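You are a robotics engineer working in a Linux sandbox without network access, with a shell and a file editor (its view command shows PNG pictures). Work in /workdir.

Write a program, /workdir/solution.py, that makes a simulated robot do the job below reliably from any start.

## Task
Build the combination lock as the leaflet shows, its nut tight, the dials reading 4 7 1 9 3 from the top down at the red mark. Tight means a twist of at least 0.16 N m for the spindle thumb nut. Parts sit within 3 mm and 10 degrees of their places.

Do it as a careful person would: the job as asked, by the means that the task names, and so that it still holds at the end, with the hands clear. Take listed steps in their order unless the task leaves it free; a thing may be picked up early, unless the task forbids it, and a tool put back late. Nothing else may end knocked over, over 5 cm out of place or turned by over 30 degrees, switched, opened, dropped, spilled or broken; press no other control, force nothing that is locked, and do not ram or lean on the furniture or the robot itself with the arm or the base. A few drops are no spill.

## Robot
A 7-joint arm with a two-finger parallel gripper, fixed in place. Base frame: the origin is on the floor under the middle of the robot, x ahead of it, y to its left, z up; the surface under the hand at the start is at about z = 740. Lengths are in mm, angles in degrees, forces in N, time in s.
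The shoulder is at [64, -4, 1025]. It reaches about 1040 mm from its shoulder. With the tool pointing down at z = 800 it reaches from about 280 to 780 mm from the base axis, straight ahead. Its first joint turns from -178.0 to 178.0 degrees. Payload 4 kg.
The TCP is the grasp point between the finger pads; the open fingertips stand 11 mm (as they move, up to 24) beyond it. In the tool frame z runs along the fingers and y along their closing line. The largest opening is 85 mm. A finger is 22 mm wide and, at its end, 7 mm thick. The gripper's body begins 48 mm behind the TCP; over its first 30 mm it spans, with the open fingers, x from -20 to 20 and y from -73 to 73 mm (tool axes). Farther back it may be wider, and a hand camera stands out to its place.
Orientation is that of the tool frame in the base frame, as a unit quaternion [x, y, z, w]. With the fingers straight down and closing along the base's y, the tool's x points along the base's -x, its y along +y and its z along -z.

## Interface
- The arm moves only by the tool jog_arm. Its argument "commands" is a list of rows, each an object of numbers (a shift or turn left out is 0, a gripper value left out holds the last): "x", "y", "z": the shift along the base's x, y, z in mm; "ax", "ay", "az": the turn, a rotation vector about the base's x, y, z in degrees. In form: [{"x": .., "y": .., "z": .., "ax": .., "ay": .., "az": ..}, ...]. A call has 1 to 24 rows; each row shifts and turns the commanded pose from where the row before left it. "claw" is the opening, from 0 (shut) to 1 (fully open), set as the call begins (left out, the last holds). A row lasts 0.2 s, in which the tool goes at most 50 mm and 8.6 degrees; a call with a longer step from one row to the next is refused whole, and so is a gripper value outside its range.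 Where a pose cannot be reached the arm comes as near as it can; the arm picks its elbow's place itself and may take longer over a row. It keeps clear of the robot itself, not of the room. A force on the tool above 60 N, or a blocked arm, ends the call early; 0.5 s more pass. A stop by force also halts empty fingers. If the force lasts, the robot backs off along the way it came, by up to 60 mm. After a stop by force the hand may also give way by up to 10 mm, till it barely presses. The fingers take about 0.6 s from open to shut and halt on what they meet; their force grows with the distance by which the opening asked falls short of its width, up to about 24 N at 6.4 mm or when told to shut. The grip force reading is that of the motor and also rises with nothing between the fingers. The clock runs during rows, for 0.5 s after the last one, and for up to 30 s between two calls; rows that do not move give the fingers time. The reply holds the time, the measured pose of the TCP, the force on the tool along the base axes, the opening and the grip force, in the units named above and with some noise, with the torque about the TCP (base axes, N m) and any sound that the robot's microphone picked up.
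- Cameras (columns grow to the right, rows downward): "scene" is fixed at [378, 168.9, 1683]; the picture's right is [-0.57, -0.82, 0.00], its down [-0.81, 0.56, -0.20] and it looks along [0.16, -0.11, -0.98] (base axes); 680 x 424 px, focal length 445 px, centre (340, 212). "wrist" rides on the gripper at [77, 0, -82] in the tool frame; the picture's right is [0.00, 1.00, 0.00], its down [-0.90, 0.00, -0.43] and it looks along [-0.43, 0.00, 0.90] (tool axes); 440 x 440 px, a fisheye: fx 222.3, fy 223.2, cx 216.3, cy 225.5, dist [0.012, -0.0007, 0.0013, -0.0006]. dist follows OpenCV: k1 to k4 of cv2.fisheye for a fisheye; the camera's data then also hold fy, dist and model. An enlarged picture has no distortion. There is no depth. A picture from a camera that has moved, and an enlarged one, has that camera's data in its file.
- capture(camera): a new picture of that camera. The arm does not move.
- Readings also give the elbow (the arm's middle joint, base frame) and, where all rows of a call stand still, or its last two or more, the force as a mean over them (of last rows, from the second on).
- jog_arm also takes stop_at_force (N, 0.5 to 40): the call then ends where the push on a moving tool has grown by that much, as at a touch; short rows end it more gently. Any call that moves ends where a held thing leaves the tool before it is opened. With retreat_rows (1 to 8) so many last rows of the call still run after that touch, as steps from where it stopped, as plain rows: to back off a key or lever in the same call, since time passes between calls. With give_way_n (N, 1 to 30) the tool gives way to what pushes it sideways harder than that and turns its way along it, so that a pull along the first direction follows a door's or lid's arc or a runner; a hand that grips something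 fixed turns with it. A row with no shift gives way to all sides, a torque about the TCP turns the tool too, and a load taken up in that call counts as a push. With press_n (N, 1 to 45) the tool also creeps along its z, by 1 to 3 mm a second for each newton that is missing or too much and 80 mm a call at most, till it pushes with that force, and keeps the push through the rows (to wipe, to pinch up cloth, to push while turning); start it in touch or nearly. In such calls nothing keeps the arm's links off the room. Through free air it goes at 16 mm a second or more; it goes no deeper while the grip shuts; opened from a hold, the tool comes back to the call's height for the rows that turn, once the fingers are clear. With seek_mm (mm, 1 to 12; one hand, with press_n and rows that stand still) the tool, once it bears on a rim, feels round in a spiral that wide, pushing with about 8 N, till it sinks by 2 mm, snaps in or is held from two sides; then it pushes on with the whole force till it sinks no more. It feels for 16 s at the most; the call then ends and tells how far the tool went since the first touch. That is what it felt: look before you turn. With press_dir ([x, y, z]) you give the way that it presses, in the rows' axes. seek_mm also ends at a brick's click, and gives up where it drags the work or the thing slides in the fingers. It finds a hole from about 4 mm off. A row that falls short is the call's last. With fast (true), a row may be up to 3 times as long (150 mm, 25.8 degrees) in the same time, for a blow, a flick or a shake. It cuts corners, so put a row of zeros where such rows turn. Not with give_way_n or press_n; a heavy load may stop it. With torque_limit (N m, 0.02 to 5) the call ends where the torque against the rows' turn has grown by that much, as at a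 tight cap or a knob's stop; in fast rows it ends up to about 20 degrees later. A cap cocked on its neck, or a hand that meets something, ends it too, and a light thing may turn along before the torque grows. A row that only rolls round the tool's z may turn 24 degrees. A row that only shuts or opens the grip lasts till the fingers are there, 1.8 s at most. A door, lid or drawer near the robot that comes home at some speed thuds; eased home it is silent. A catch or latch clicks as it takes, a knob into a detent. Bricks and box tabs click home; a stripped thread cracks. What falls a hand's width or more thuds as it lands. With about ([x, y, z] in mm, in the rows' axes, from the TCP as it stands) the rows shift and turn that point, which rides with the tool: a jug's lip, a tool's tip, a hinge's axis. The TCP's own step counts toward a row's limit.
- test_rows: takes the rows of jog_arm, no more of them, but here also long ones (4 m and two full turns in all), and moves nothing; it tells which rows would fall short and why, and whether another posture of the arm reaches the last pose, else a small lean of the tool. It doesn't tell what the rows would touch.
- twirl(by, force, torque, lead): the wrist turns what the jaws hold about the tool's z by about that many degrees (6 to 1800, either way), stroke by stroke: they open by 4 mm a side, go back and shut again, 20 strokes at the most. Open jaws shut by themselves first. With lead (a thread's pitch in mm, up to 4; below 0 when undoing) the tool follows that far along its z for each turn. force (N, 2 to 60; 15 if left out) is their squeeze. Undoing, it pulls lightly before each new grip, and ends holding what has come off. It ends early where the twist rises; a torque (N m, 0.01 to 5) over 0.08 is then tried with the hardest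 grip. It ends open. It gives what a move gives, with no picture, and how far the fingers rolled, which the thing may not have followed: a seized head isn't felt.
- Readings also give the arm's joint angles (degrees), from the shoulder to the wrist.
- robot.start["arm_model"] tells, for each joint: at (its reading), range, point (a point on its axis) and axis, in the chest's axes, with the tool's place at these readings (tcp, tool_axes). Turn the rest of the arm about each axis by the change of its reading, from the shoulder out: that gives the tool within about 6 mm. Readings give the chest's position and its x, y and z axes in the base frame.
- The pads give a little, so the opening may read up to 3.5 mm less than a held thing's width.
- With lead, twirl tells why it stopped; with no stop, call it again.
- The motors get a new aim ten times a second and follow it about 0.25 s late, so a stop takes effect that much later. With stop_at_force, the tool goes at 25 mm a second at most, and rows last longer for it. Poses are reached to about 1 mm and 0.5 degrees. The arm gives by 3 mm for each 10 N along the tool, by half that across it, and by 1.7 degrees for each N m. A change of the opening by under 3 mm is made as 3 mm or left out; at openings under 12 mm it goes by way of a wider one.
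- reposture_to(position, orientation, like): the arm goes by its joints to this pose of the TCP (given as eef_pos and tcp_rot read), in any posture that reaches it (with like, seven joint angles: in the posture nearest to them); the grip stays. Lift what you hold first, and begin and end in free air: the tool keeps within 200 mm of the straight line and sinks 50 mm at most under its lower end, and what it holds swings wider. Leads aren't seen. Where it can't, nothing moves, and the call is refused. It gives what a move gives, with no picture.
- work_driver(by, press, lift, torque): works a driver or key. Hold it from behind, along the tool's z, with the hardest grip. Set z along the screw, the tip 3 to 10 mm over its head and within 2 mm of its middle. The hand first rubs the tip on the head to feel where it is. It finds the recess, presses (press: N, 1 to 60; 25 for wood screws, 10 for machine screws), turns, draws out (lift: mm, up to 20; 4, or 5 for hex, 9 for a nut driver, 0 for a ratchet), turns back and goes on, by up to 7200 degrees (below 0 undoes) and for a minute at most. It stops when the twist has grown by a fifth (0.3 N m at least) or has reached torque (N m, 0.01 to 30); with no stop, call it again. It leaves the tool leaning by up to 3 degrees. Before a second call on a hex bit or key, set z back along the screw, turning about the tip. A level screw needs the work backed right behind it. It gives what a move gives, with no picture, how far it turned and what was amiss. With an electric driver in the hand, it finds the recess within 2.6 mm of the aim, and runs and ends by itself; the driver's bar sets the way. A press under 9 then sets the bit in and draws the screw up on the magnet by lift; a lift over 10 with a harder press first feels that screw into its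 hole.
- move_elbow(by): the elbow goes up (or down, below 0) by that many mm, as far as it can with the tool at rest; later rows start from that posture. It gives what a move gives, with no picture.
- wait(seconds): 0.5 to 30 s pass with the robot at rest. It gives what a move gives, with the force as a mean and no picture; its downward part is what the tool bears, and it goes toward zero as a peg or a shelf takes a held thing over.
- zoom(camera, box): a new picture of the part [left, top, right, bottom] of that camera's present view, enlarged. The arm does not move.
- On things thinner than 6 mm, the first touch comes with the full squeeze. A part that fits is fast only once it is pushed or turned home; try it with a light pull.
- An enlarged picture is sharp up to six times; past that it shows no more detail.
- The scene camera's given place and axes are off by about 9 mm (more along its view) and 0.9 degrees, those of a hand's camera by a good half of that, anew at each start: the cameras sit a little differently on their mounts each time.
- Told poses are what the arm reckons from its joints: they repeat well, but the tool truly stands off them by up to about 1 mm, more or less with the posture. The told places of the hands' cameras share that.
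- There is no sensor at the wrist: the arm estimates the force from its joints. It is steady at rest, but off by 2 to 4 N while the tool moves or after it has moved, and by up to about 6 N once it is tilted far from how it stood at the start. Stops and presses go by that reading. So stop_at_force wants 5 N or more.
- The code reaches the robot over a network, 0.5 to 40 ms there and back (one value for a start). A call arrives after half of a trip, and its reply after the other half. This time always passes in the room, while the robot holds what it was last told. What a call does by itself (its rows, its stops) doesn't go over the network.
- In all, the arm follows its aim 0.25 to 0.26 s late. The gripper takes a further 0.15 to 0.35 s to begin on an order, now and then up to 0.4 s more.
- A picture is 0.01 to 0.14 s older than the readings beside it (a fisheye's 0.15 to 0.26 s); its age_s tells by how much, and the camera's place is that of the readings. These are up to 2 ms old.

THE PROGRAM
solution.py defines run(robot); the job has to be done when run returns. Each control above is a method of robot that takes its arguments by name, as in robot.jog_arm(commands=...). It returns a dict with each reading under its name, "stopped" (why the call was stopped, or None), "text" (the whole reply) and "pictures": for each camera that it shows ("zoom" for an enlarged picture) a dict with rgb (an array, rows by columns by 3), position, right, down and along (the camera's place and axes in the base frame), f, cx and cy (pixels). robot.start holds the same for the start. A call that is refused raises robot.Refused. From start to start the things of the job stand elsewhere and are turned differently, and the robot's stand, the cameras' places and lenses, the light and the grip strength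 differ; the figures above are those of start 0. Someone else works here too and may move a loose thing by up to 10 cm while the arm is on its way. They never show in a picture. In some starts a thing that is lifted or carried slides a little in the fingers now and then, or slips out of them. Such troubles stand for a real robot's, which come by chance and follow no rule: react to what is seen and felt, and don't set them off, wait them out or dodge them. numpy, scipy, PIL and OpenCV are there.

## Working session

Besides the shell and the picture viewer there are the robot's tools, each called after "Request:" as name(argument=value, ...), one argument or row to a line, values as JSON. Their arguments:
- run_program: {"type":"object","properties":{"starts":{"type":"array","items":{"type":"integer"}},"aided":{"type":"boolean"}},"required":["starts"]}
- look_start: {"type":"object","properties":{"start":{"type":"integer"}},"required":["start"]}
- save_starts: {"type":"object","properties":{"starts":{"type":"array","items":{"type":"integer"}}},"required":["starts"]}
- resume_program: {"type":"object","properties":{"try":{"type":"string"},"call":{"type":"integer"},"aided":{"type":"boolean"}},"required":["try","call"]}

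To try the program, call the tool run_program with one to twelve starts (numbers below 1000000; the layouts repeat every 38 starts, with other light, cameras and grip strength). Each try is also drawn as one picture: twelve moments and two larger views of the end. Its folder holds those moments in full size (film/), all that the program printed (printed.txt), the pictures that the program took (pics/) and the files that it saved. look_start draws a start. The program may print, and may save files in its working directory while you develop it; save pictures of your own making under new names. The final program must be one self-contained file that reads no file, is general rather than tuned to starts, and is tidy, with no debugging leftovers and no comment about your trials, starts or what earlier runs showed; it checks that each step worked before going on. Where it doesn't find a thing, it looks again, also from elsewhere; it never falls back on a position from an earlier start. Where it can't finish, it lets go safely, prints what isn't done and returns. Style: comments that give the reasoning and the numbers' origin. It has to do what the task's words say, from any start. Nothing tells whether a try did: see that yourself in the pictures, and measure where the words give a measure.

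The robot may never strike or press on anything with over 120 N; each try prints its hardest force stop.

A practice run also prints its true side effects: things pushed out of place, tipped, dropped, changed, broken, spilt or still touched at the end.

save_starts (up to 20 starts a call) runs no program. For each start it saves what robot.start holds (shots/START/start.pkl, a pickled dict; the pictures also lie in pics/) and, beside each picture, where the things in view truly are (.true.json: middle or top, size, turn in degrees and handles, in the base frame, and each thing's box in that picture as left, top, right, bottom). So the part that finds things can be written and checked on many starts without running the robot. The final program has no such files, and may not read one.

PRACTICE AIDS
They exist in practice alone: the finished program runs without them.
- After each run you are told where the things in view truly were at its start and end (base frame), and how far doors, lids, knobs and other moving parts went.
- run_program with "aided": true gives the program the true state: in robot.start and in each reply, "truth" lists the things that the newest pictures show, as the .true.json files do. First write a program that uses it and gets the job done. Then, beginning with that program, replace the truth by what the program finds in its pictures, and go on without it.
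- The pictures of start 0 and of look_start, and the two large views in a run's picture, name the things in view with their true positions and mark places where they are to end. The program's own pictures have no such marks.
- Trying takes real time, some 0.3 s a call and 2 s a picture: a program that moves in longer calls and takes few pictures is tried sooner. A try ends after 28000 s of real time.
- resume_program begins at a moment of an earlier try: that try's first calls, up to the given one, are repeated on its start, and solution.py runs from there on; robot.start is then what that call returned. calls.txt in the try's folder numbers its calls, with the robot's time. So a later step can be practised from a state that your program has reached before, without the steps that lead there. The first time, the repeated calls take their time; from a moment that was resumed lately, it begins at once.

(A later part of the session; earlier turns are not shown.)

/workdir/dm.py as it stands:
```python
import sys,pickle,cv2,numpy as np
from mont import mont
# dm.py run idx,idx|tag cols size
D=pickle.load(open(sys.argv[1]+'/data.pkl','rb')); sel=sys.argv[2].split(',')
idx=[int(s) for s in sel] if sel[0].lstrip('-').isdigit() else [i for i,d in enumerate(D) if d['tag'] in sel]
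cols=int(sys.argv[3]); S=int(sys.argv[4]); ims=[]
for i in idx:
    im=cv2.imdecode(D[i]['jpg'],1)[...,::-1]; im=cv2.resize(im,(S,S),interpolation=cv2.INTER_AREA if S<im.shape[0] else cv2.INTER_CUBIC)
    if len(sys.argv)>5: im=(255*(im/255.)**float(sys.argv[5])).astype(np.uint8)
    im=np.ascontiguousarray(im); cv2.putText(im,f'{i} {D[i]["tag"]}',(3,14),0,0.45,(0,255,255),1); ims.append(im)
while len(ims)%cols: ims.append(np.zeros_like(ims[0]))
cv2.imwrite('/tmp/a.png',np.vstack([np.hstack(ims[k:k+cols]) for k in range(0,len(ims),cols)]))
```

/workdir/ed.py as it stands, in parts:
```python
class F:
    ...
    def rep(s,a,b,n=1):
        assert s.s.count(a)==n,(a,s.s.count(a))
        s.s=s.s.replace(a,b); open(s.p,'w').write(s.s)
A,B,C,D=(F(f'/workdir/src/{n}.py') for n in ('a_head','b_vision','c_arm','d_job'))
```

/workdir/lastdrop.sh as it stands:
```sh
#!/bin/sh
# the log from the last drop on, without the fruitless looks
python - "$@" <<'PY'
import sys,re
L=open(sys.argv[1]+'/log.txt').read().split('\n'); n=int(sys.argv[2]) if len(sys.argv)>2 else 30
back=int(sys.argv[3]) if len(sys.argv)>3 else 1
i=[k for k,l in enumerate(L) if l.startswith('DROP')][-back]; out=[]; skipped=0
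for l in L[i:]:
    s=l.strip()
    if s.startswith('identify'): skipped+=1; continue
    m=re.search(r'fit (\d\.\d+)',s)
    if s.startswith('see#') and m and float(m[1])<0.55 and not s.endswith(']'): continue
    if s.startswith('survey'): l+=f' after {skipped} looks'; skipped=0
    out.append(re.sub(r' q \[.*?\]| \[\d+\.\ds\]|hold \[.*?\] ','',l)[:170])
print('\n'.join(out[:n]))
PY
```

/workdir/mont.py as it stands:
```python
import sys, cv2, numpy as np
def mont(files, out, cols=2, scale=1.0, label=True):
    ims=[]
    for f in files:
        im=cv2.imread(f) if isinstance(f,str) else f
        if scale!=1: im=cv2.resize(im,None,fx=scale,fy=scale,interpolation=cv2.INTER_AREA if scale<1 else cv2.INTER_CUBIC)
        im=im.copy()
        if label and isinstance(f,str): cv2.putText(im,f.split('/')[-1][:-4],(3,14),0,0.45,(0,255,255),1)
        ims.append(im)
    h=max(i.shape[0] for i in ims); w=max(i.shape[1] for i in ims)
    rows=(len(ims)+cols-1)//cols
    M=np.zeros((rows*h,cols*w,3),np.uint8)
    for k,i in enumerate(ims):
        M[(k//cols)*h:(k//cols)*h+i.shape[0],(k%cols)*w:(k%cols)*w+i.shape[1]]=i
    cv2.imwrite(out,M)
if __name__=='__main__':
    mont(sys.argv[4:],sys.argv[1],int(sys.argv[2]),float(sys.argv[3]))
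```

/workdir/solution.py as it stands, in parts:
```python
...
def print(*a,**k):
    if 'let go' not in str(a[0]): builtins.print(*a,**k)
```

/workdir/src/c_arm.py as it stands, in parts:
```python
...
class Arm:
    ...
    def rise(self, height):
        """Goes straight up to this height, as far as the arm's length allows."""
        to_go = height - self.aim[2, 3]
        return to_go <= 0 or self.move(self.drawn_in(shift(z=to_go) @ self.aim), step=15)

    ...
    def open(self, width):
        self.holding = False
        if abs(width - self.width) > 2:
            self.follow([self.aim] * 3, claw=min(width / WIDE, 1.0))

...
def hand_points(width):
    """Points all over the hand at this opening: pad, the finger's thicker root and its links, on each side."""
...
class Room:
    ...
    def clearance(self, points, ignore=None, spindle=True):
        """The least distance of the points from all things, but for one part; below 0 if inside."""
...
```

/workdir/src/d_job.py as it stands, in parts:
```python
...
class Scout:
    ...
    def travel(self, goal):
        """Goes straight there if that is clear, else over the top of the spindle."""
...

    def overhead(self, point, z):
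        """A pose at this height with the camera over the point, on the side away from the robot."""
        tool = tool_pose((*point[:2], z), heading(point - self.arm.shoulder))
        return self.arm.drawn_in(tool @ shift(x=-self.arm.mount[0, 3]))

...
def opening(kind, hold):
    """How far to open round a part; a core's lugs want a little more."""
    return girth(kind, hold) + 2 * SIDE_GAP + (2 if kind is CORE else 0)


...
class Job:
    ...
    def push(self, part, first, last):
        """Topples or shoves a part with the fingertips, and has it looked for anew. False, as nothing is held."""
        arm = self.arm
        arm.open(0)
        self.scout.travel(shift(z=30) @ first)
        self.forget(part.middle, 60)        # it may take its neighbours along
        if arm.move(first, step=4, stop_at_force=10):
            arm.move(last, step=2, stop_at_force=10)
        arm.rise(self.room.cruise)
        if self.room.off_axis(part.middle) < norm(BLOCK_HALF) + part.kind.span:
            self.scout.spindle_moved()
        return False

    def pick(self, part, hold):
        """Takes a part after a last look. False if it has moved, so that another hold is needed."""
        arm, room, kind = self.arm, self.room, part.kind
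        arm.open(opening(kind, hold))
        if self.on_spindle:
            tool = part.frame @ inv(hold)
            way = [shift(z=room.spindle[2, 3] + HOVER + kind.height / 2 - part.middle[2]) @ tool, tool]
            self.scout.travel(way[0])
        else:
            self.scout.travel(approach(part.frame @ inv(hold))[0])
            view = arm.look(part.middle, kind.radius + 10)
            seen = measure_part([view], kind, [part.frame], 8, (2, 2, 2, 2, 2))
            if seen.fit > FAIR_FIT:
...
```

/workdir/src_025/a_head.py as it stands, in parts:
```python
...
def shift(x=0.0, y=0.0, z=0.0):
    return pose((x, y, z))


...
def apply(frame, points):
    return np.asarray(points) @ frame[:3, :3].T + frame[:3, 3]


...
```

Request:
run_program(
  starts=[0,2,9,16,44],
)

```text
start 0: the program ran to its end; ended at 3665 s after 1546 calls; force stops 0; side effects: none; picture: runs/029_start0/film.png
truly, at the start (base frame, mm): dial core middle [540.0, 250.0, 756.0], turned -70.0 degrees; number dial middle [416.0, 40.0, 745.0], turned -109.0 degrees; dial core middle [546.0, 293.0, 756.0], turned -26.0 degrees; number dial middle [538.0, -106.0, 756.0], turned -70.0 degrees; dial core middle [701.0, 44.0, 756.0], turned -136.0 degrees; number dial middle [591.0, 14.0, 756.0], turned 74.0 degrees; dial core middle [657.0, 262.0, 756.0], turned -67.0 degrees; number dial middle [604.0, -96.0, 756.0], turned -65.0 degrees; dial core middle [715.0, 102.0, 756.0], turned 114.0 degrees; number dial middle [678.0, -95.0, 756.0], turned 152.0 degrees; end collar middle [506.0, 191.0, 758.0], turned 135.0 degrees; spindle thumb nut middle [375.0, 157.0, 746.0], turned -4.0 degrees; lock spindle middle [610.0, 112.0, 811.0], turned -90.0 degrees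; combination lock board middle [610.0, 120.0, 745.0], turned -90.0 degrees
truly, at the end (base frame, mm): number dial middle [609.0, 119.0, 812.0], turned 107.0 degrees; number dial middle [610.0, 120.0, 832.0], turned 178.0 degrees; number dial middle [611.0, 121.0, 802.0], turned -35.0 degrees; number dial middle [610.0, 120.0, 841.0], turned -73.0 degrees; number dial middle [611.0, 121.0, 822.0], turned 38.0 degrees; end collar middle [619.0, 120.0, 853.0], turned -90.0 degrees; spindle thumb nut middle [610.0, 120.0, 868.0], turned -112.0 degrees; lock spindle middle [610.0, 112.0, 811.0], turned -90.0 degrees; combination lock board middle [610.0, 120.0, 745.0], turned -90.0 degrees
thumb nut: the part slipped out of the fingers
The lock is built and its nut is tight.

start 2: the program ran to its end; ended at 1666 s after 750 calls; force stops 0; side effects: none; picture: runs/029_start2/film.png
truly, at the start (base frame, mm): dial core middle [590.0, 300.0, 756.0], turned -70.0 degrees; number dial middle [526.0, 51.0, 756.0], turned 25.0 degrees; dial core middle [598.0, 344.0, 756.0], turned -48.0 degrees; number dial middle [464.0, -78.0, 745.0], turned -136.0 degrees; dial core middle [788.0, 357.0, 756.0], turned 49.0 degrees; number dial middle [638.0, 36.0, 756.0], turned 139.0 degrees; dial core middle [740.0, 133.0, 756.0], turned 20.0 degrees; number dial middle [660.0, -30.0, 756.0], turned -50.0 degrees; dial core middle [788.0, 133.0, 756.0], turned 140.0 degrees; number dial middle [743.0, 25.0, 756.0], turned -147.0 degrees; end collar middle [530.0, 237.0, 758.0], turned 47.0 degrees; spindle thumb nut middle [447.0, 115.0, 746.0], turned -122.0 degrees; lock spindle middle [660.0, 162.0, 811.0], turned -90.0 degrees; combination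 lock board middle [660.0, 170.0, 745.0], turned -90.0 degrees
truly, at the end (base frame, mm): number dial middle [661.0, 171.0, 822.0], turned 37.0 degrees; number dial middle [661.0, 169.0, 842.0], turned -72.0 degrees; number dial middle [661.0, 170.0, 802.0], turned -37.0 degrees; number dial middle [661.0, 170.0, 832.0], turned -180.0 degrees; dial core middle [660.0, 170.0, 842.0], turned -90.0 degrees; number dial middle [660.0, 170.0, 812.0], turned 109.0 degrees; end collar middle [829.0, 15.0, 750.0], turned -42.0 degrees; spindle thumb nut middle [447.0, 115.0, 746.0], turned -122.0 degrees; lock spindle middle [660.0, 162.0, 811.0], turned -90.0 degrees; combination lock board middle [660.0, 170.0, 745.0], turned -90.0 degrees
Stopped, no collar can be reached. Not done: end collar, thumb nut

start 9: the program ran to its end; ended at 1448 s after 621 calls; force stops 0; side effects: none; picture: runs/029_start9/film.png
truly, at the start (base frame, mm): dial core middle [540.0, 350.0, 756.0], turned -70.0 degrees; number dial middle [364.0, 113.0, 745.0], turned -39.0 degrees; dial core middle [542.0, 395.0, 756.0], turned 120.0 degrees; number dial middle [465.0, -14.0, 756.0], turned -165.0 degrees; dial core middle [719.0, 288.0, 756.0], turned -31.0 degrees; number dial middle [604.0, 100.0, 756.0], turned -141.0 degrees; dial core middle [647.0, 368.0, 756.0], turned 93.0 degrees; number dial middle [610.0, 20.0, 756.0], turned -50.0 degrees; dial core middle [751.0, 127.0, 756.0], turned 13.0 degrees; number dial middle [680.0, 55.0, 756.0], turned -160.0 degrees; end collar middle [419.0, 314.0, 747.0], turned -134.0 degrees; spindle thumb nut middle [376.0, 202.0, 746.0], turned 131.0 degrees; lock spindle middle [610.0, 212.0, 811.0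], turned -90.0 degrees; combination lock board middle [610.0, 220.0, 745.0], turned -90.0 degrees
truly, at the end (base frame, mm): number dial middle [611.0, 220.0, 822.0], turned 37.0 degrees; number dial middle [610.0, 220.0, 832.0], turned 178.0 degrees; number dial middle [610.0, 221.0, 802.0], turned -37.0 degrees; number dial middle [611.0, 220.0, 841.0], turned -72.0 degrees; number dial middle [611.0, 220.0, 812.0], turned 108.0 degrees; end collar middle [618.0, 220.0, 853.0], turned -90.0 degrees; spindle thumb nut middle [610.0, 220.0, 868.0], turned -51.0 degrees; lock spindle middle [610.0, 212.0, 811.0], turned -90.0 degrees; combination lock board middle [610.0, 220.0, 745.0], turned -90.0 degrees
core 5: the part slipped out of the fingers
The lock is built and its nut is tight.

start 16: the program ran to its end; ended at 3158 s after 1329 calls; force stops 0; side effects: none; picture: runs/029_start16/film.png
truly, at the start (base frame, mm): dial core middle [540.0, 450.0, 756.0], turned -70.0 degrees; number dial middle [425.0, 201.0, 745.0], turned 53.0 degrees; dial core middle [540.0, 520.0, 756.0], turned -125.0 degrees; number dial middle [480.0, 112.0, 756.0], turned 2.0 degrees; dial core middle [700.0, 254.0, 756.0], turned 90.0 degrees; number dial middle [610.0, 190.0, 756.0], turned 125.0 degrees; dial core middle [697.0, 304.0, 756.0], turned 74.0 degrees; number dial middle [610.0, 120.0, 756.0], turned -50.0 degrees; dial core middle [717.0, 374.0, 756.0], turned 124.0 degrees; number dial middle [679.0, 191.0, 756.0], turned 81.0 degrees; end collar middle [404.0, 375.0, 747.0], turned 37.0 degrees; spindle thumb nut middle [395.0, 268.0, 746.0], turned -176.0 degrees; lock spindle middle [610.0, 312.0, 811.0], turned -90.0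 degrees
truly, at the end (base frame, mm): number dial middle [614.0, 326.0, 822.0], turned 35.0 degrees; number dial middle [614.0, 327.0, 832.0], turned 178.0 degrees; number dial middle [614.0, 327.0, 802.0], turned -37.0 degrees; number dial middle [614.0, 326.0, 841.0], turned -75.0 degrees; number dial middle [614.0, 326.0, 812.0], turned 108.0 degrees; end collar middle [623.0, 326.0, 853.0], turned -90.0 degrees; spindle thumb nut middle [614.0, 326.0, 868.0], turned -34.0 degrees; lock spindle middle [614.0, 318.0, 811.0], turned -91.0 degrees; combination lock board middle [610.0, 320.0, 745.0], turned -90.0 degrees
core 5: the arm stopped on its way
The lock is built and its nut is tight.

start 44: the program ran to its end; ended at 2253 s after 975 calls; force stops 0; side effects: none; picture: runs/029_start44/film.png
truly, at the start (base frame, mm): dial core middle [540.0, 250.0, 756.0], turned -70.0 degrees; number dial middle [540.0, -10.0, 756.0], turned -90.0 degrees; dial core middle [540.0, 320.0, 756.0], turned -125.0 degrees; number dial middle [474.0, -92.0, 756.0], turned 133.0 degrees; dial core middle [778.0, 194.0, 745.0], turned -121.0 degrees; number dial middle [649.0, 14.0, 756.0], turned -169.0 degrees; dial core middle [718.0, 298.0, 756.0], turned 4.0 degrees; number dial middle [610.0, -80.0, 756.0], turned -50.0 degrees; dial core middle [704.0, 93.0, 756.0], turned -32.0 degrees; number dial middle [667.0, -80.0, 756.0], turned 8.0 degrees; end collar middle [521.0, 95.0, 758.0], turned -1.0 degrees; spindle thumb nut middle [464.0, 94.0, 757.0], turned 7.0 degrees
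truly, at the end (base frame, mm): number dial middle [611.0, 119.0, 812.0], turned 106.0 degrees; number dial middle [609.0, 119.0, 832.0], turned 179.0 degrees; number dial middle [611.0, 119.0, 802.0], turned -36.0 degrees; number dial middle [610.0, 120.0, 842.0], turned -74.0 degrees; number dial middle [611.0, 120.0, 822.0], turned 35.0 degrees; end collar middle [618.0, 120.0, 854.0], turned -89.0 degrees; spindle thumb nut middle [610.0, 120.0, 867.0], turned -132.0 degrees; lock spindle middle [610.0, 112.0, 811.0], turned -90.0 degrees; combination lock board middle [610.0, 120.0, 745.0], turned -90.0 degrees
The lock is built and its nut is tight.
```

```bash
cd /workdir; ./lastdrop.sh runs/029_start2 20; grep -n "find_leaflet" runs/029_start2/log.txt; grep -n -B4 -A4 "arm stopped on its way" runs/029_start16/log.txt | cut -c1-210; for s in 0 16; do grep "  push\|spindle_moved True" runs/029_start$s/log.txt | cut -c1-110; echo; done; n=$(grep "collar.*8[23][0-9]\." runs/029_start2/log.txt | tail -1 | sed 's/.*see#\[\([0-9, ]*\)\].*/\1/' | tr -d ' '); echo $n; python dm.py runs/029_start2 $n 3 330
```

```text
DROP end collar block [34. 13. 27.] t 1185.9
  back_off 1192.8
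    see#[159] collar [658.9 170.1 876.8] tilt 3.6 yaw 179.9 fit 0.11 False [ 0.9  0.4 23.6  3.1  1.7  0. ]
    see#[160] collar [657.4 170.2 862.5] tilt 2.4 yaw 179.8 fit 0.10 False [ 2.4  0.4  9.2 -2.   1.2 -0. ]
    see#[161] collar [661.  170.3 853.6] tilt 4.7 yaw 179.8 fit 0.12 False [-1.2  0.2  0.4 -4.7 -0.3  0. ]
  inspect None
      see#[168, 169, 170] collar [811.2 211.6 766.8] tilt 90.0 yaw -170.7 fit 0.83 True 
  survey 2 parts after 1 looks
  push collar [811.2 211.6 766.8] tilt 90.0 yaw -170.7 by [  5. -28.   0.] lean 15
      see#[174, 175, 176] collar [818.1 192.4 753.5] tilt 30.2 yaw -104.1 fit 0.74 True 
  survey 2 parts after 1 looks
  push collar [818.1 192.4 753.5] tilt 30.2 yaw -104.1 by [ -0. -41.   0.] lean 30
      see#[183] collar [821.4 155.7 752.5] tilt 24.4 yaw -103.4 fit 0.86 True 
      see#[183, 184, 185] collar [821.4 156.  752.3] tilt 24.7 yaw -103.2 fit 0.82 True 
  survey 2 parts after 2 looks
  push collar [821.4 156.  752.3] tilt 24.7 yaw -103.2 by [ -0. -41.   0.] lean 30
      see#[189, 190, 191] collar [822.9 122.1 751.9] tilt 23.1 yaw -105.7 fit 0.84 True 
  survey 2 parts after 1 looks
  push collar [822.9 122.1 751.9] tilt 23.1 yaw -105.7 by [ -0. -41.   0.] lean 30
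      see#[198, 199, 200] collar [822.3  88.7 752. ] tilt 23.4 yaw -113.3 fit 0.80 True 
3:  find_leaflet 174.0 [0.1s]
252-    identify [637. 347. 783.] -> 4 [8.3s]
253-  survey 4 parts [30.7s]
254-    short [617.2 320.3 887.3] to [619.8 328.3 890. ] [-9.2, -11.2, 1.5]  [40.1, 44.1, 19.4, 73.9, -17.8, 51.0, -46.8]
255-    short [621.7 332.5 933.9] to [597.9 387.1 843.3] [-0.8, 0.5, -0.5] stopped in row 3: the held thing left the tool; the commanded pose is  [41.2, 41.6, 20.4, 70.2, -16.9, 55.3, -49.5]
256:  push RAISED Trouble('the arm stopped on its way') | stopped: stopped in row 3: the held thing left the tool; the commanded pose is now the measured one w 0.0 at [621.7 332.5 933.9] t 2127.4 [41.2, 41.6, 2
257-  back_off 2129.5 [0.0s]
258-  survey 4 parts [0.0s]
259-      calibrate [614.  326.2 871.9] tilt 0.0 yaw 179.2 mount [ 81.53   5.99 -78.51] [0.9s]
260-    spindle_moved True [1.9s]
  push core [582.7 129.6 778.8] tilt 0.0 yaw 178.1 by [-6. 20.  0.] lean 45 [2.0s]
  push core [582.8 127.6 778.8] tilt 0.0 yaw 178.3 by [-10. -18.   0.] lean 45 [1.9s]
  push core [582.4 124.  778.8] tilt 0.0 yaw 176.6 by [-6. 20.  0.] lean 15 [2.0s]
  push core [581.4 132.8 778.8] tilt 0.0 yaw 170.1 by [-10. -18.   0.] lean 45 [1.9s]
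  push core [580.2 128.9 778.8] tilt 0.0 yaw 168.8 by [-15. -15.   0.] lean 45 [2.0s]
  push core [578.7 125.2 778.8] tilt 0.0 yaw 170.4 by [-0. 21.  0.] lean 15 [1.7s]
  push core [579.9 133.6 778.8] tilt 0.0 yaw 166.3 by [-10. -18.   0.] lean 30 [2.1s]
  push dial [551.1 139.4 765.5] tilt 51.4 yaw 168.6 by [-11.  40.   0.] lean 30 [1.9s]
  push core [576.7 128.3 778.8] tilt 0.0 yaw 162.4 by [-20. -36.   0.] lean 15 [2.0s]

  push core [579.9 309.7 779.7] tilt 0.0 yaw 179.3 by [-29.  29.   0.] lean 15 [2.1s]
  push core [560.3 325.2 761.3] tilt 89.3 yaw -77.2 by [ 0. 41.  0.] lean 15 [2.2s]
  push core [560.3 337.6 761.1] tilt 89.4 yaw -88.3 by [ 0. 41.  0.] lean 15 [2.0s]
  push core [559.1 355.6 761.5] tilt 89.9 yaw -85.0 by [ 0. 41.  0.] lean 45 [1.9s]
  push core [562.1 381.6 761.5] tilt 89.9 yaw 77.2 by [-41.   0.   0.] lean 15 [2.1s]
  push RAISED Trouble('the arm stopped on its way') | stopped: stopped in row 3: the held thing left the tool;
    spindle_moved True [1.9s]
  push core [608.6 362.3 785.6] tilt 89.8 yaw 27.0 by [-35.  21.   0.] lean 15 [2.0s]
  push core [588.7 386.5 761. ] tilt 89.2 yaw 2.7 by [-41.   1.   0.] lean 15 [1.9s]
  push core [552.4 386.7 761.6] tilt 89.5 yaw 170.0 by [ 4. 24.  0.] lean 15 [0.1s]
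  push dial [513.7 412.5 766.7] tilt 90.2 yaw -149.4 by [-12.  20.   0.] lean 0 [0.1s]
  push collar [535.7 392.6 767.9] tilt 90.1 yaw 0.9 by [-0. 28.  0.] lean 0 [1.9s]

217,218,219
```

View /tmp/a.png

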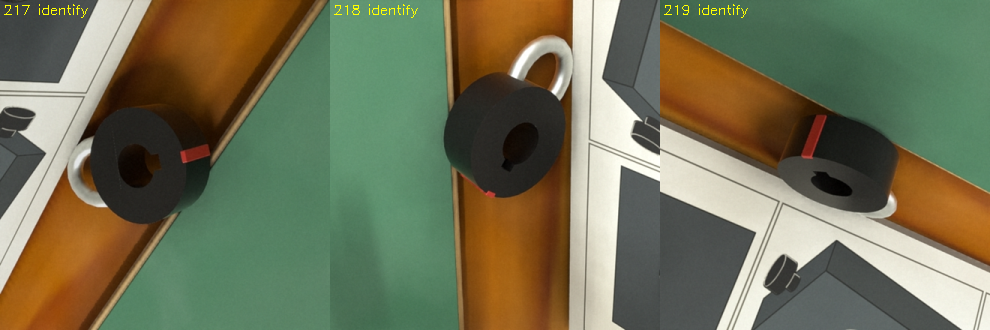

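```bash
cd /workdir; cat > /tmp/e.py <<'E'
exec(open('ed.py').read())
D.rep('''    def overhead(self, point, z):''','''    def narrow(self, width):
        """Sets the empty fingers, after rising if they would meet something: the spindle may stand between them."""
        sweep = np.vstack([hand_points(between) for between in np.linspace(self.arm.width, width, 6)])
        if self.room.clearance(apply(self.arm.tool, sweep)) < 5:
            self.arm.rise(self.room.cruise)
        self.arm.open(width)

    def overhead(self, point, z):''')
D.rep('''        arm.open(0)
        self.scout.travel(shift(z=30) @ first)''','''        self.scout.narrow(0)
        self.scout.travel(shift(z=30) @ first)''')
D.rep('''        arm.open(opening(kind, hold))
        if self.on_spindle:''','''        self.scout.narrow(opening(kind, hold))
        if self.on_spindle:''')
E
python /tmp/e.py; awk 'length>120{print FILENAME": "FNR}' src/[a-d]_*.py; diff src_025/d_job.py src/d_job.py; diff src_025/c_arm.py src/c_arm.py
```

```text
40a41,47
>     def narrow(self, width):
>         """Sets the empty fingers, after rising if they would meet something: the spindle may stand between them."""
>         sweep = np.vstack([hand_points(between) for between in np.linspace(self.arm.width, width, 6)])
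>         if self.room.clearance(apply(self.arm.tool, sweep)) < 5:
>             self.arm.rise(self.room.cruise)
>         self.arm.open(width)
> 
68,69c75,80
<                 if score > 0.35 and self.calibrate(guess):      # a third of the block's edges is worth a closer look
<                     return
---
>                 if score > 0.35:        # a third of the block's edges is worth a closer look
>                     self.room = Room(guess)
>                     spindle, mount = self.calibrate(guess)
>                     if spindle is not None:
>                         self.room, self.arm.mount = Room(spindle), mount
>                         return
75a87,98
>     def spindle_moved(self):
>         """Looks whether the spindle's block, which is loose, has slid, and notes where it is now."""
>         room, tip = self.room, self.room.spindle[:3, 3]
>         self.travel(self.overhead(tip, HIGH))
>         spindle, _ = self.calibrate(find_block(self.arm.look(tip, 230), tip)[1])
>         if spindle is None:
>             return False
>         spindle[2, 3] = tip[2]
>         if differ(spindle, room.spindle, 1, 1.5):       # twice the measurement's scatter
>             room.spindle = spindle
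>         return room.spindle is spindle
> 
77,79c100,101
<         """Finds the spindle's pose and the camera's true place on the hand from views all round."""
<         arm, tools, views = self.arm, [], []
<         self.room = Room(guess)
---
>         """The spindle's pose and the camera's true place on the hand, from views all round; or None twice."""
>         arm, room, tools, views = self.arm, self.room, [], []
84c106
<             if arm.reaches(tool) and self.room.clearance(apply(tool, hand_points(arm.width))) > 12:
---
>             if arm.reaches(tool) and room.clearance(apply(tool, hand_points(arm.width))) > 12:
89,91c111,114
<             return False
<         matches = [inv(view.camera) @ view.redrawn(guess[:3, 3] - 60 * UP, 75, 0.5).best_shift(
<             spindle_outline(eye_in(view, guess)), guess, 14)[1] for view in views]
---
>             return None, None
> 
>         def outline(eye):
>             return spindle_outline(eye, room.stack)
95a119,120
>         matches = [inv(view.camera) @ view.redrawn(guess[:3, 3] - 60 * UP, 75, 0.5).best_shift(
>             outline(eye_in(view, guess)), guess, 14)[1] for view in views]
97c122
<         x = fit_edges(views, spindle_outline, placed, (5, 5, 5, 0.6, 0.6, 0.6, 10, 10, 5, 3),
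---
>         x = fit_edges(views, outline, placed, (5, 5, 5, 0.6, 0.6, 0.6, 10, 10, 5, 3),
102,103c127,128
<         if np.median([view.agreement(spindle_outline(eye_in(view, spindle)), spindle) for view in views]) < 0.45:
<             return False
---
>         if np.median([view.agreement(outline(eye_in(view, spindle)), spindle) for view in views]) < 0.45:
>             return None, None
106,107c131
<         arm.mount, self.room.spindle = mount, spindle @ spin(0 if red[0] > red[180] else 180)
<         return True
---
>         return spindle @ spin(0 if red[0] > red[180] else 180), mount
163c187,189
<             examine(sorted(doubtful, key=itemgetter(0))[-20:])
---
>             # On the block the spindle outshines small things, so the places round its foot get a look in any case.
>             ring = apply(room.spindle @ spin(again * 45), arc(FOOT_R + 2 * CORE.radius, BLOCK_Z + 8, 4)[:, :3])
>             examine([(1, point) for point in ring] + sorted(doubtful, key=itemgetter(0))[-20:])
183c209,211
<         known = [middle for part in room.parts for middle, _ in part.posts if norm(middle - point) < 70]
---
>         known = [room.spindle[:3, 3] + z * UP for z in SEAT_Z + np.arange(0, room.stack + 1, LEVEL / 2)]
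>         known += [middle for part in room.parts for middle, _ in part.posts]
>         known = [middle for middle in known if norm(middle - point) < 90]
196c224
<             best = max((measure_part(views, kind, all_tilts(point), 26, (4, 4, 4, 8, 8), known) for kind in missing),
---
>             best = max((measure_part(views, kind, all_tilts(point), 36, (4, 4, 4, 8, 8), known) for kind in missing),
199c227
<         if best.fit < GOOD_FIT or any(norm(part.middle - middle) < DIAL.height for middle in known):
---
>         if best.fit < GOOD_FIT or room.clearance(part.middle[None]) < 0:    # no part lies inside something else
287a316
>         self.pushed = []        # where strokes began since a part was last taken; they aren't worth repeating
308a338,342
>     def reaches_spindle(self, kind, above, there, spare=0):
>         """Whether both ends of a way down the spindle are reached. For the nut the hand can't lean to reach farther."""
>         tools, ranges = ((self.arm.drawn_in(above), there), STRETCHED) if kind is NUT else ((above, there), EASY)
>         return all(self.arm.reaches(tool, spare, ranges) for tool in tools)
> 
314c348
<                 and shortfall < 7 and all(self.arm.reaches(tool, spare) for tool in tools)
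---
>                 and shortfall < 7 and self.reaches_spindle(step.kind, *tools, spare)
350,351c384,385
<             if self.arm.reaches(above) and self.arm.reaches(there) and self.fits_spindle(step, hold):
<                 options.append((cost + abs(self.arm.joints(above)[6]) / 10, hold))
---
>             if self.reaches_spindle(part.kind, above, there) and self.fits_spindle(step, hold):
>                 options.append((cost + abs(self.arm.joints(there)[6]) / 10, hold))
376a411,412
>         if any(norm(start - before) < 4 for before in self.pushed):
>             return None
385a422
>                 self.pushed.append(start)
432,433c469,472
<         # Let go leaning by up to 64 degrees, every part falls flat. Failing that, it goes on its rim or upside down.
<         for tilt, spot in product((0, 15, 35, 55, 90, 180), spots[:8]):
---
>         # Let go leaning by up to 64 degrees, every part falls flat. Failing that, it goes on its rim; or upside down
>         # to a new spot, far enough from the spindle for the hand to lean there.
>         roomy = [spot for spot in spots if norm((spot - near)[:2]) > 50 and self.room.off_axis(spot) > 160]
>         for tilt, spot in (*product((0, 15, 35, 55, 90), spots[:8]), *product([180], roomy[:8])):
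550a590,592
>         if felt_seat and self.scout.spindle_moved():
>             self.lost_near = middle
>             return self.inspect(step)
582c624
<         arm.open(0)
---
>         self.scout.narrow(0)
587a630,631
>         if self.room.off_axis(part.middle) < norm(BLOCK_HALF) + part.kind.span:
>             self.scout.spindle_moved()
593c637
<         arm.open(opening(kind, hold))
---
>         self.scout.narrow(opening(kind, hold))
602c646,650
<             if seen.fit < FAIR_FIT:
---
>             if seen.fit > FAIR_FIT:
>                 before, part.frame = part.frame, room.laid(kind, seen.frame, view.eye)
>                 if differ(before, part.frame, 3, 8):
>                     return False
>             elif not room.hidden(part.middle, view.eye):
605,607d652
<             before, part.frame = part.frame, room.laid(kind, seen.frame, view.eye)
<             if differ(before, part.frame, 3, 8):
<                 return False
617a663
>             self.forget(part.middle, 1)
621a668,671
>         self.planner.pushed.clear()
>         if room.off_axis(part.middle) < FOOT_R + 2 * COLLAR.span:
>             # On any slanted way up from here, the part could catch under the dials and lift them off.
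>             way = [shift(z=room.spindle[2, 3] + HOVER + kind.height / 2 - part.middle[2]) @ way[-1], way[-1]]
673a724,725
>             self.back_off()
>             self.scout.spindle_moved()
20a21
> STRETCHED = ((6, 137), *EASY[1:])       # with the elbow almost straight
73,74c74,75
<     def reaches(self, tool, spare=0):
<         """Whether elbow and wrist are within their easy ranges, with so many degrees to spare."""
---
>     def reaches(self, tool, spare=0, ranges=EASY):
>         """Whether elbow and wrist are within their ranges, with so many degrees to spare."""
77c78
<                                           for joint, (low, high) in zip(joints[3:], EASY))
---
>                                           for joint, (low, high) in zip(joints[3:], ranges))
299a301,302
>         # The block is first found in the board's middle. The board's x runs along its short side, away from the robot.
>         self.board = spindle @ shift(z=BOARD_Z) @ spin(0 if spindle[:2, 0] @ spindle[:2, 3] > 0 else 180)
305,309d307
<     def board(self):
<         """The board's frame: on its top, x along its short side, away from the robot."""
<         return self.spindle @ shift(z=BOARD_Z) @ spin(0 if self.spindle[:2, 0] @ self.spindle[:2, 3] > 0 else 180)
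< 
<     @property
353a352
>             loops = self.stack if self.stack > len(CODE) * LEVEL else 0     # the foot has one, and so has the collar
355,357c354,355
<                      post_distance(on_spindle, (0, 0), FOOT_R + 5, SEAT_Z + self.stack + 3)]
<             if self.stack > len(CODE) * LEVEL:      # the collar is on
<                 gaps.append(post_distance(on_spindle, (SHACKLE_X, 0), SHACKLE_R + 5, SEAT_Z + self.stack))
---
>                      post_distance(on_spindle, (0, 0), FOOT_R + 5, SEAT_Z + self.stack + 3),
>                      post_distance(on_spindle, (SHACKLE_X, 0), SHACKLE_R + 3, SEAT_Z + loops)]
```

```bash
cd /workdir; cat src/a_head.py src/b_vision.py src/c_arm.py src/d_job.py > solution.py; cp solution.py final_v1.py; python - <<'E'
import ast,re
s=open('solution.py').read(); t=ast.parse(s)
names=[n.name for n in ast.walk(t) if isinstance(n,(ast.FunctionDef,ast.ClassDef))]+[x.id for n in t.body if isinstance(n,ast.Assign) for x in ast.walk(n.targets[0]) if isinstance(x,ast.Name)]
print('unused:',[n for n in set(names) if len(re.findall(r'\b'+n+r'\b',s))<2])
print(len(s.split('\n')),'lines; longest',max(map(len,s.split('\n'))))
print(re.findall(r'.*(?:open\(["\']|pickle|truth|start \d|trial).*',s))
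ns={}; exec(s,ns); print('run' in ns)
E
```

```text
unused: []
1713 lines; longest 120
['                # The fingertips start 5 mm from the face, 6 mm under the top, and go on till it is past its balance.']
True
```

Request:
run_program(
  starts=[24,25,26,27,28,29,30],
)

```text
start 24: the program ran to its end; ended at 839 s after 338 calls; force stops 0; side effects: none; picture: runs/030_start24/film.png
truly, at the start (base frame, mm): dial core middle [540.0, 350.0, 756.0], turned -70.0 degrees; number dial middle [464.0, 86.0, 756.0], turned 87.0 degrees; dial core middle [540.0, 420.0, 756.0], turned -125.0 degrees; number dial middle [533.0, -24.0, 756.0], turned -78.0 degrees; dial core middle [745.0, 391.0, 756.0], turned -41.0 degrees; number dial middle [584.0, 84.0, 756.0], turned -146.0 degrees; dial core middle [584.0, 320.0, 756.0], turned 164.0 degrees; number dial middle [610.0, 20.0, 756.0], turned -50.0 degrees; dial core middle [730.0, 334.0, 756.0], turned 73.0 degrees; number dial middle [708.0, 114.0, 756.0], turned -44.0 degrees; end collar middle [487.0, 240.0, 758.0], turned 75.0 degrees; spindle thumb nut middle [461.0, 160.0, 757.0], turned 14.0 degrees; lock spindle middle [610.0, 212.0, 811.0], turned -90.0 degrees; combination lock board middle [610.0, 220.0, 745.0], turned -90.0 degrees
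truly, at the end (base frame, mm): number dial middle [610.0, 221.0, 822.0], turned 36.0 degrees; number dial middle [610.0, 220.0, 841.0], turned -72.0 degrees; number dial middle [610.0, 221.0, 802.0], turned -37.0 degrees; number dial middle [611.0, 220.0, 832.0], turned 180.0 degrees; number dial middle [610.0, 220.0, 812.0], turned 107.0 degrees; end collar middle [619.0, 220.0, 853.0], turned -90.0 degrees; spindle thumb nut middle [610.0, 220.0, 868.0], turned 162.0 degrees; lock spindle middle [610.0, 212.0, 811.0], turned -90.0 degrees; combination lock board middle [610.0, 220.0, 745.0], turned -90.0 degrees
The lock is built and its nut is tight.

start 25: the program ran to its end; ended at 953 s after 378 calls; force stops 0; side effects: none; picture: runs/030_start25/film.png
truly, at the start (base frame, mm): dial core middle [544.0, 327.0, 756.0], turned -153.0 degrees; number dial middle [540.0, 40.0, 756.0], turned -90.0 degrees; dial core middle [545.0, 406.0, 756.0], turned 152.0 degrees; number dial middle [455.0, 22.0, 754.0], turned -2.0 degrees; dial core middle [740.0, 308.0, 756.0], turned -31.0 degrees; number dial middle [659.0, 42.0, 756.0], turned 105.0 degrees; dial core middle [601.0, 258.0, 756.0], turned 160.0 degrees; number dial middle [593.0, 1.0, 756.0], turned 120.0 degrees; dial core middle [689.0, 381.0, 756.0], turned -22.0 degrees; number dial middle [697.0, 101.0, 756.0], turned 125.0 degrees; end collar middle [411.0, 93.0, 747.0], turned 166.0 degrees; spindle thumb nut middle [467.0, 151.0, 757.0], turned 12.0 degrees; lock spindle middle [610.0, 162.0, 811.0], turned -90.0 degrees; combination lock board middle [610.0, 170.0, 745.0], turned -90.0 degrees
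truly, at the end (base frame, mm): number dial middle [610.0, 170.0, 822.0], turned 35.0 degrees; number dial middle [610.0, 170.0, 841.0], turned -73.0 degrees; number dial middle [610.0, 170.0, 812.0], turned 108.0 degrees; number dial middle [609.0, 169.0, 832.0], turned 180.0 degrees; number dial middle [610.0, 169.0, 802.0], turned -36.0 degrees; end collar middle [619.0, 170.0, 853.0], turned -90.0 degrees; spindle thumb nut middle [610.0, 170.0, 868.0], turned 153.0 degrees; lock spindle middle [610.0, 162.0, 811.0], turned -90.0 degrees; combination lock board middle [610.0, 170.0, 745.0], turned -90.0 degrees
core 1: the fingers didn't close on the core
The lock is built and its nut is tight.

start 26: the program ran to its end; ended at 850 s after 357 calls; force stops 0; side effects: none; picture: runs/030_start26/film.png
truly, at the start (base frame, mm): dial core middle [540.0, 300.0, 756.0], turned -70.0 degrees; number dial middle [350.0, 56.0, 745.0], turned 146.0 degrees; dial core middle [544.0, 393.0, 756.0], turned 64.0 degrees; number dial middle [492.0, -57.0, 756.0], turned 18.0 degrees; dial core middle [748.0, 237.0, 756.0], turned -70.0 degrees; number dial middle [590.0, 20.0, 756.0], turned 4.0 degrees; dial core middle [615.0, 323.0, 756.0], turned -12.0 degrees; number dial middle [593.0, -46.0, 756.0], turned -100.0 degrees; dial core middle [688.0, 237.0, 756.0], turned 104.0 degrees; number dial middle [690.0, -44.0, 756.0], turned 130.0 degrees; end collar middle [436.0, 120.0, 747.0], turned -61.0 degrees; spindle thumb nut middle [505.0, 120.0, 757.0], turned -90.0 degrees; lock spindle middle [610.0, 162.0, 811.0], turned -90.0 degrees; combination lock board middle [610.0, 170.0, 745.0], turned -90.0 degrees; combination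 lock leaflet middle [890.0, 72.0, 873.0], turned -89.0 degrees
truly, at the end (base frame, mm): number dial middle [610.0, 171.0, 841.0], turned -72.0 degrees; number dial middle [611.0, 170.0, 832.0], turned -180.0 degrees; number dial middle [610.0, 171.0, 802.0], turned -36.0 degrees; number dial middle [611.0, 171.0, 812.0], turned 107.0 degrees; number dial middle [611.0, 171.0, 822.0], turned 36.0 degrees; end collar middle [619.0, 170.0, 853.0], turned -90.0 degrees; spindle thumb nut middle [610.0, 170.0, 868.0], turned 90.0 degrees; lock spindle middle [610.0, 162.0, 811.0], turned -90.0 degrees; combination lock board middle [610.0, 170.0, 745.0], turned -90.0 degrees
dial 2 (at 9): the part slipped out of the fingers
The lock is built and its nut is tight.

start 27: the program ran to its end; ended at 871 s after 338 calls; force stops 0; side effects: none; picture: runs/030_start27/film.png
truly, at the start (base frame, mm): dial core middle [549.0, 369.0, 756.0], turned -107.0 degrees; number dial middle [464.0, 153.0, 756.0], turned 116.0 degrees; dial core middle [540.0, 470.0, 756.0], turned -125.0 degrees; number dial middle [500.0, 25.0, 756.0], turned 161.0 degrees; dial core middle [699.0, 470.0, 756.0], turned 152.0 degrees; number dial middle [639.0, 152.0, 756.0], turned -64.0 degrees; dial core middle [745.0, 403.0, 756.0], turned 8.0 degrees; number dial middle [610.0, 70.0, 756.0], turned -50.0 degrees; dial core middle [700.0, 265.0, 756.0], turned 147.0 degrees; number dial middle [699.0, 141.0, 756.0], turned -137.0 degrees; end collar middle [427.0, 243.0, 747.0], turned -40.0 degrees; spindle thumb nut middle [505.0, 220.0, 757.0], turned -90.0 degrees; lock spindle middle [610.0, 262.0, 811.0], turned -90.0 degrees
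truly, at the end (base frame, mm): number dial middle [611.0, 271.0, 822.0], turned 36.0 degrees; number dial middle [611.0, 271.0, 841.0], turned -73.0 degrees; number dial middle [611.0, 270.0, 802.0], turned -36.0 degrees; number dial middle [610.0, 270.0, 832.0], turned 179.0 degrees; number dial middle [611.0, 270.0, 812.0], turned 107.0 degrees; end collar middle [618.0, 270.0, 853.0], turned -91.0 degrees; spindle thumb nut middle [610.0, 270.0, 868.0], turned 58.0 degrees; lock spindle middle [610.0, 262.0, 811.0], turned -90.0 degrees; combination lock board middle [610.0, 270.0, 745.0], turned -90.0 degrees
The lock is built and its nut is tight.

start 28: the program ran to its end; ended at 899 s after 379 calls; force stops 0; side effects: none; picture: runs/030_start28/film.png
truly, at the start (base frame, mm): dial core middle [540.0, 250.0, 756.0], turned -70.0 degrees; number dial middle [487.0, 31.0, 756.0], turned -62.0 degrees; dial core middle [540.0, 320.0, 756.0], turned -125.0 degrees; number dial middle [503.0, -103.0, 756.0], turned -151.0 degrees; dial core middle [722.0, 169.0, 756.0], turned 97.0 degrees; number dial middle [610.0, -10.0, 756.0], turned 125.0 degrees; dial core middle [692.0, 233.0, 756.0], turned 32.0 degrees; number dial middle [610.0, -80.0, 756.0], turned -50.0 degrees; dial core middle [608.0, 248.0, 756.0], turned -137.0 degrees; number dial middle [715.0, -51.0, 756.0], turned -152.0 degrees; end collar middle [517.0, 154.0, 758.0], turned 8.0 degrees; spindle thumb nut middle [417.0, 66.0, 746.0], turned 47.0 degrees; lock spindle middle [610.0, 112.0, 811.0], turned -90.0 degrees
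truly, at the end (base frame, mm): number dial middle [609.0, 120.0, 812.0], turned 108.0 degrees; number dial middle [611.0, 121.0, 841.0], turned -72.0 degrees; number dial middle [610.0, 120.0, 802.0], turned -36.0 degrees; number dial middle [610.0, 119.0, 822.0], turned 36.0 degrees; number dial middle [609.0, 120.0, 832.0], turned 180.0 degrees; end collar middle [618.0, 119.0, 853.0], turned -92.0 degrees; spindle thumb nut middle [610.0, 120.0, 868.0], turned 170.0 degrees; lock spindle middle [610.0, 112.0, 811.0], turned -90.0 degrees; combination lock board middle [610.0, 120.0, 745.0], turned -90.0 degrees
dial 2 (at 9): the part slipped out of the fingers
core 4: the part slipped out of the fingers
The lock is built and its nut is tight.

start 29: the program ran to its end; ended at 858 s after 350 calls; force stops 0; side effects: none; picture: runs/030_start29/film.png
truly, at the start (base frame, mm): dial core middle [591.0, 158.0, 756.0], turned -161.0 degrees; number dial middle [590.0, -60.0, 756.0], turned -90.0 degrees; dial core middle [590.0, 270.0, 756.0], turned -125.0 degrees; number dial middle [538.0, -92.0, 756.0], turned -15.0 degrees; dial core middle [719.0, 245.0, 756.0], turned -87.0 degrees; number dial middle [709.0, -35.0, 756.0], turned -83.0 degrees; dial core middle [715.0, 189.0, 756.0], turned -152.0 degrees; number dial middle [643.0, -139.0, 756.0], turned 175.0 degrees; dial core middle [798.0, 160.0, 756.0], turned -117.0 degrees; number dial middle [745.0, -111.0, 756.0], turned -32.0 degrees; end collar middle [462.0, 137.0, 747.0], turned 113.0 degrees; spindle thumb nut middle [542.0, -9.0, 757.0], turned 96.0 degrees
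truly, at the end (base frame, mm): number dial middle [660.0, 71.0, 812.0], turned 107.0 degrees; number dial middle [659.0, 70.0, 832.0], turned 179.0 degrees; number dial middle [660.0, 69.0, 802.0], turned -36.0 degrees; number dial middle [660.0, 70.0, 841.0], turned -73.0 degrees; number dial middle [660.0, 70.0, 822.0], turned 36.0 degrees; end collar middle [669.0, 70.0, 853.0], turned -90.0 degrees; spindle thumb nut middle [660.0, 70.0, 868.0], turned -91.0 degrees; lock spindle middle [660.0, 62.0, 811.0], turned -90.0 degrees; combination lock board middle [660.0, 70.0, 745.0], turned -90.0 degrees
The lock is built and its nut is tight.

start 30: the program ran to its end; ended at 836 s after 335 calls; force stops 0; side effects: none; picture: runs/030_start30/film.png
truly, at the start (base frame, mm): dial core middle [540.0, 250.0, 756.0], turned -70.0 degrees; number dial middle [540.0, -10.0, 756.0], turned -90.0 degrees; dial core middle [540.0, 320.0, 756.0], turned -125.0 degrees; number dial middle [518.0, -112.0, 756.0], turned -121.0 degrees; dial core middle [637.0, 283.0, 756.0], turned -55.0 degrees; number dial middle [610.0, -10.0, 756.0], turned 125.0 degrees; dial core middle [743.0, 287.0, 756.0], turned -85.0 degrees; number dial middle [610.0, -80.0, 756.0], turned -50.0 degrees; dial core middle [741.0, 171.0, 756.0], turned 108.0 degrees; number dial middle [740.0, -72.0, 756.0], turned 52.0 degrees; end collar middle [459.0, 170.0, 758.0], turned 82.0 degrees; spindle thumb nut middle [519.0, 88.0, 757.0], turned 147.0 degrees; lock spindle middle [610.0, 112.0, 811.0], turned -90.0 degrees; combination lock board middle [610.0, 120.0, 745.0], turned -90.0 degrees
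truly, at the end (base frame, mm): number dial middle [611.0, 119.0, 812.0], turned 107.0 degrees; number dial middle [611.0, 120.0, 841.0], turned -72.0 degrees; number dial middle [611.0, 119.0, 802.0], turned -36.0 degrees; number dial middle [609.0, 119.0, 822.0], turned 35.0 degrees; number dial middle [610.0, 120.0, 832.0], turned -180.0 degrees; end collar middle [619.0, 120.0, 853.0], turned -90.0 degrees; spindle thumb nut middle [610.0, 120.0, 868.0], turned -68.0 degrees; lock spindle middle [610.0, 112.0, 811.0], turned -90.0 degrees; combination lock board middle [610.0, 120.0, 745.0], turned -90.0 degrees
The lock is built and its nut is tight.
```

```bash
cd /workdir && cmp solution.py final_v1.py && echo same && wc -l solution.py && ls runs | tail -12
```

```text
same
1712 solution.py
029_start0
029_start16
029_start2
029_start44
029_start9
030_start24
030_start25
030_start26
030_start27
030_start28
030_start29
030_start30
```

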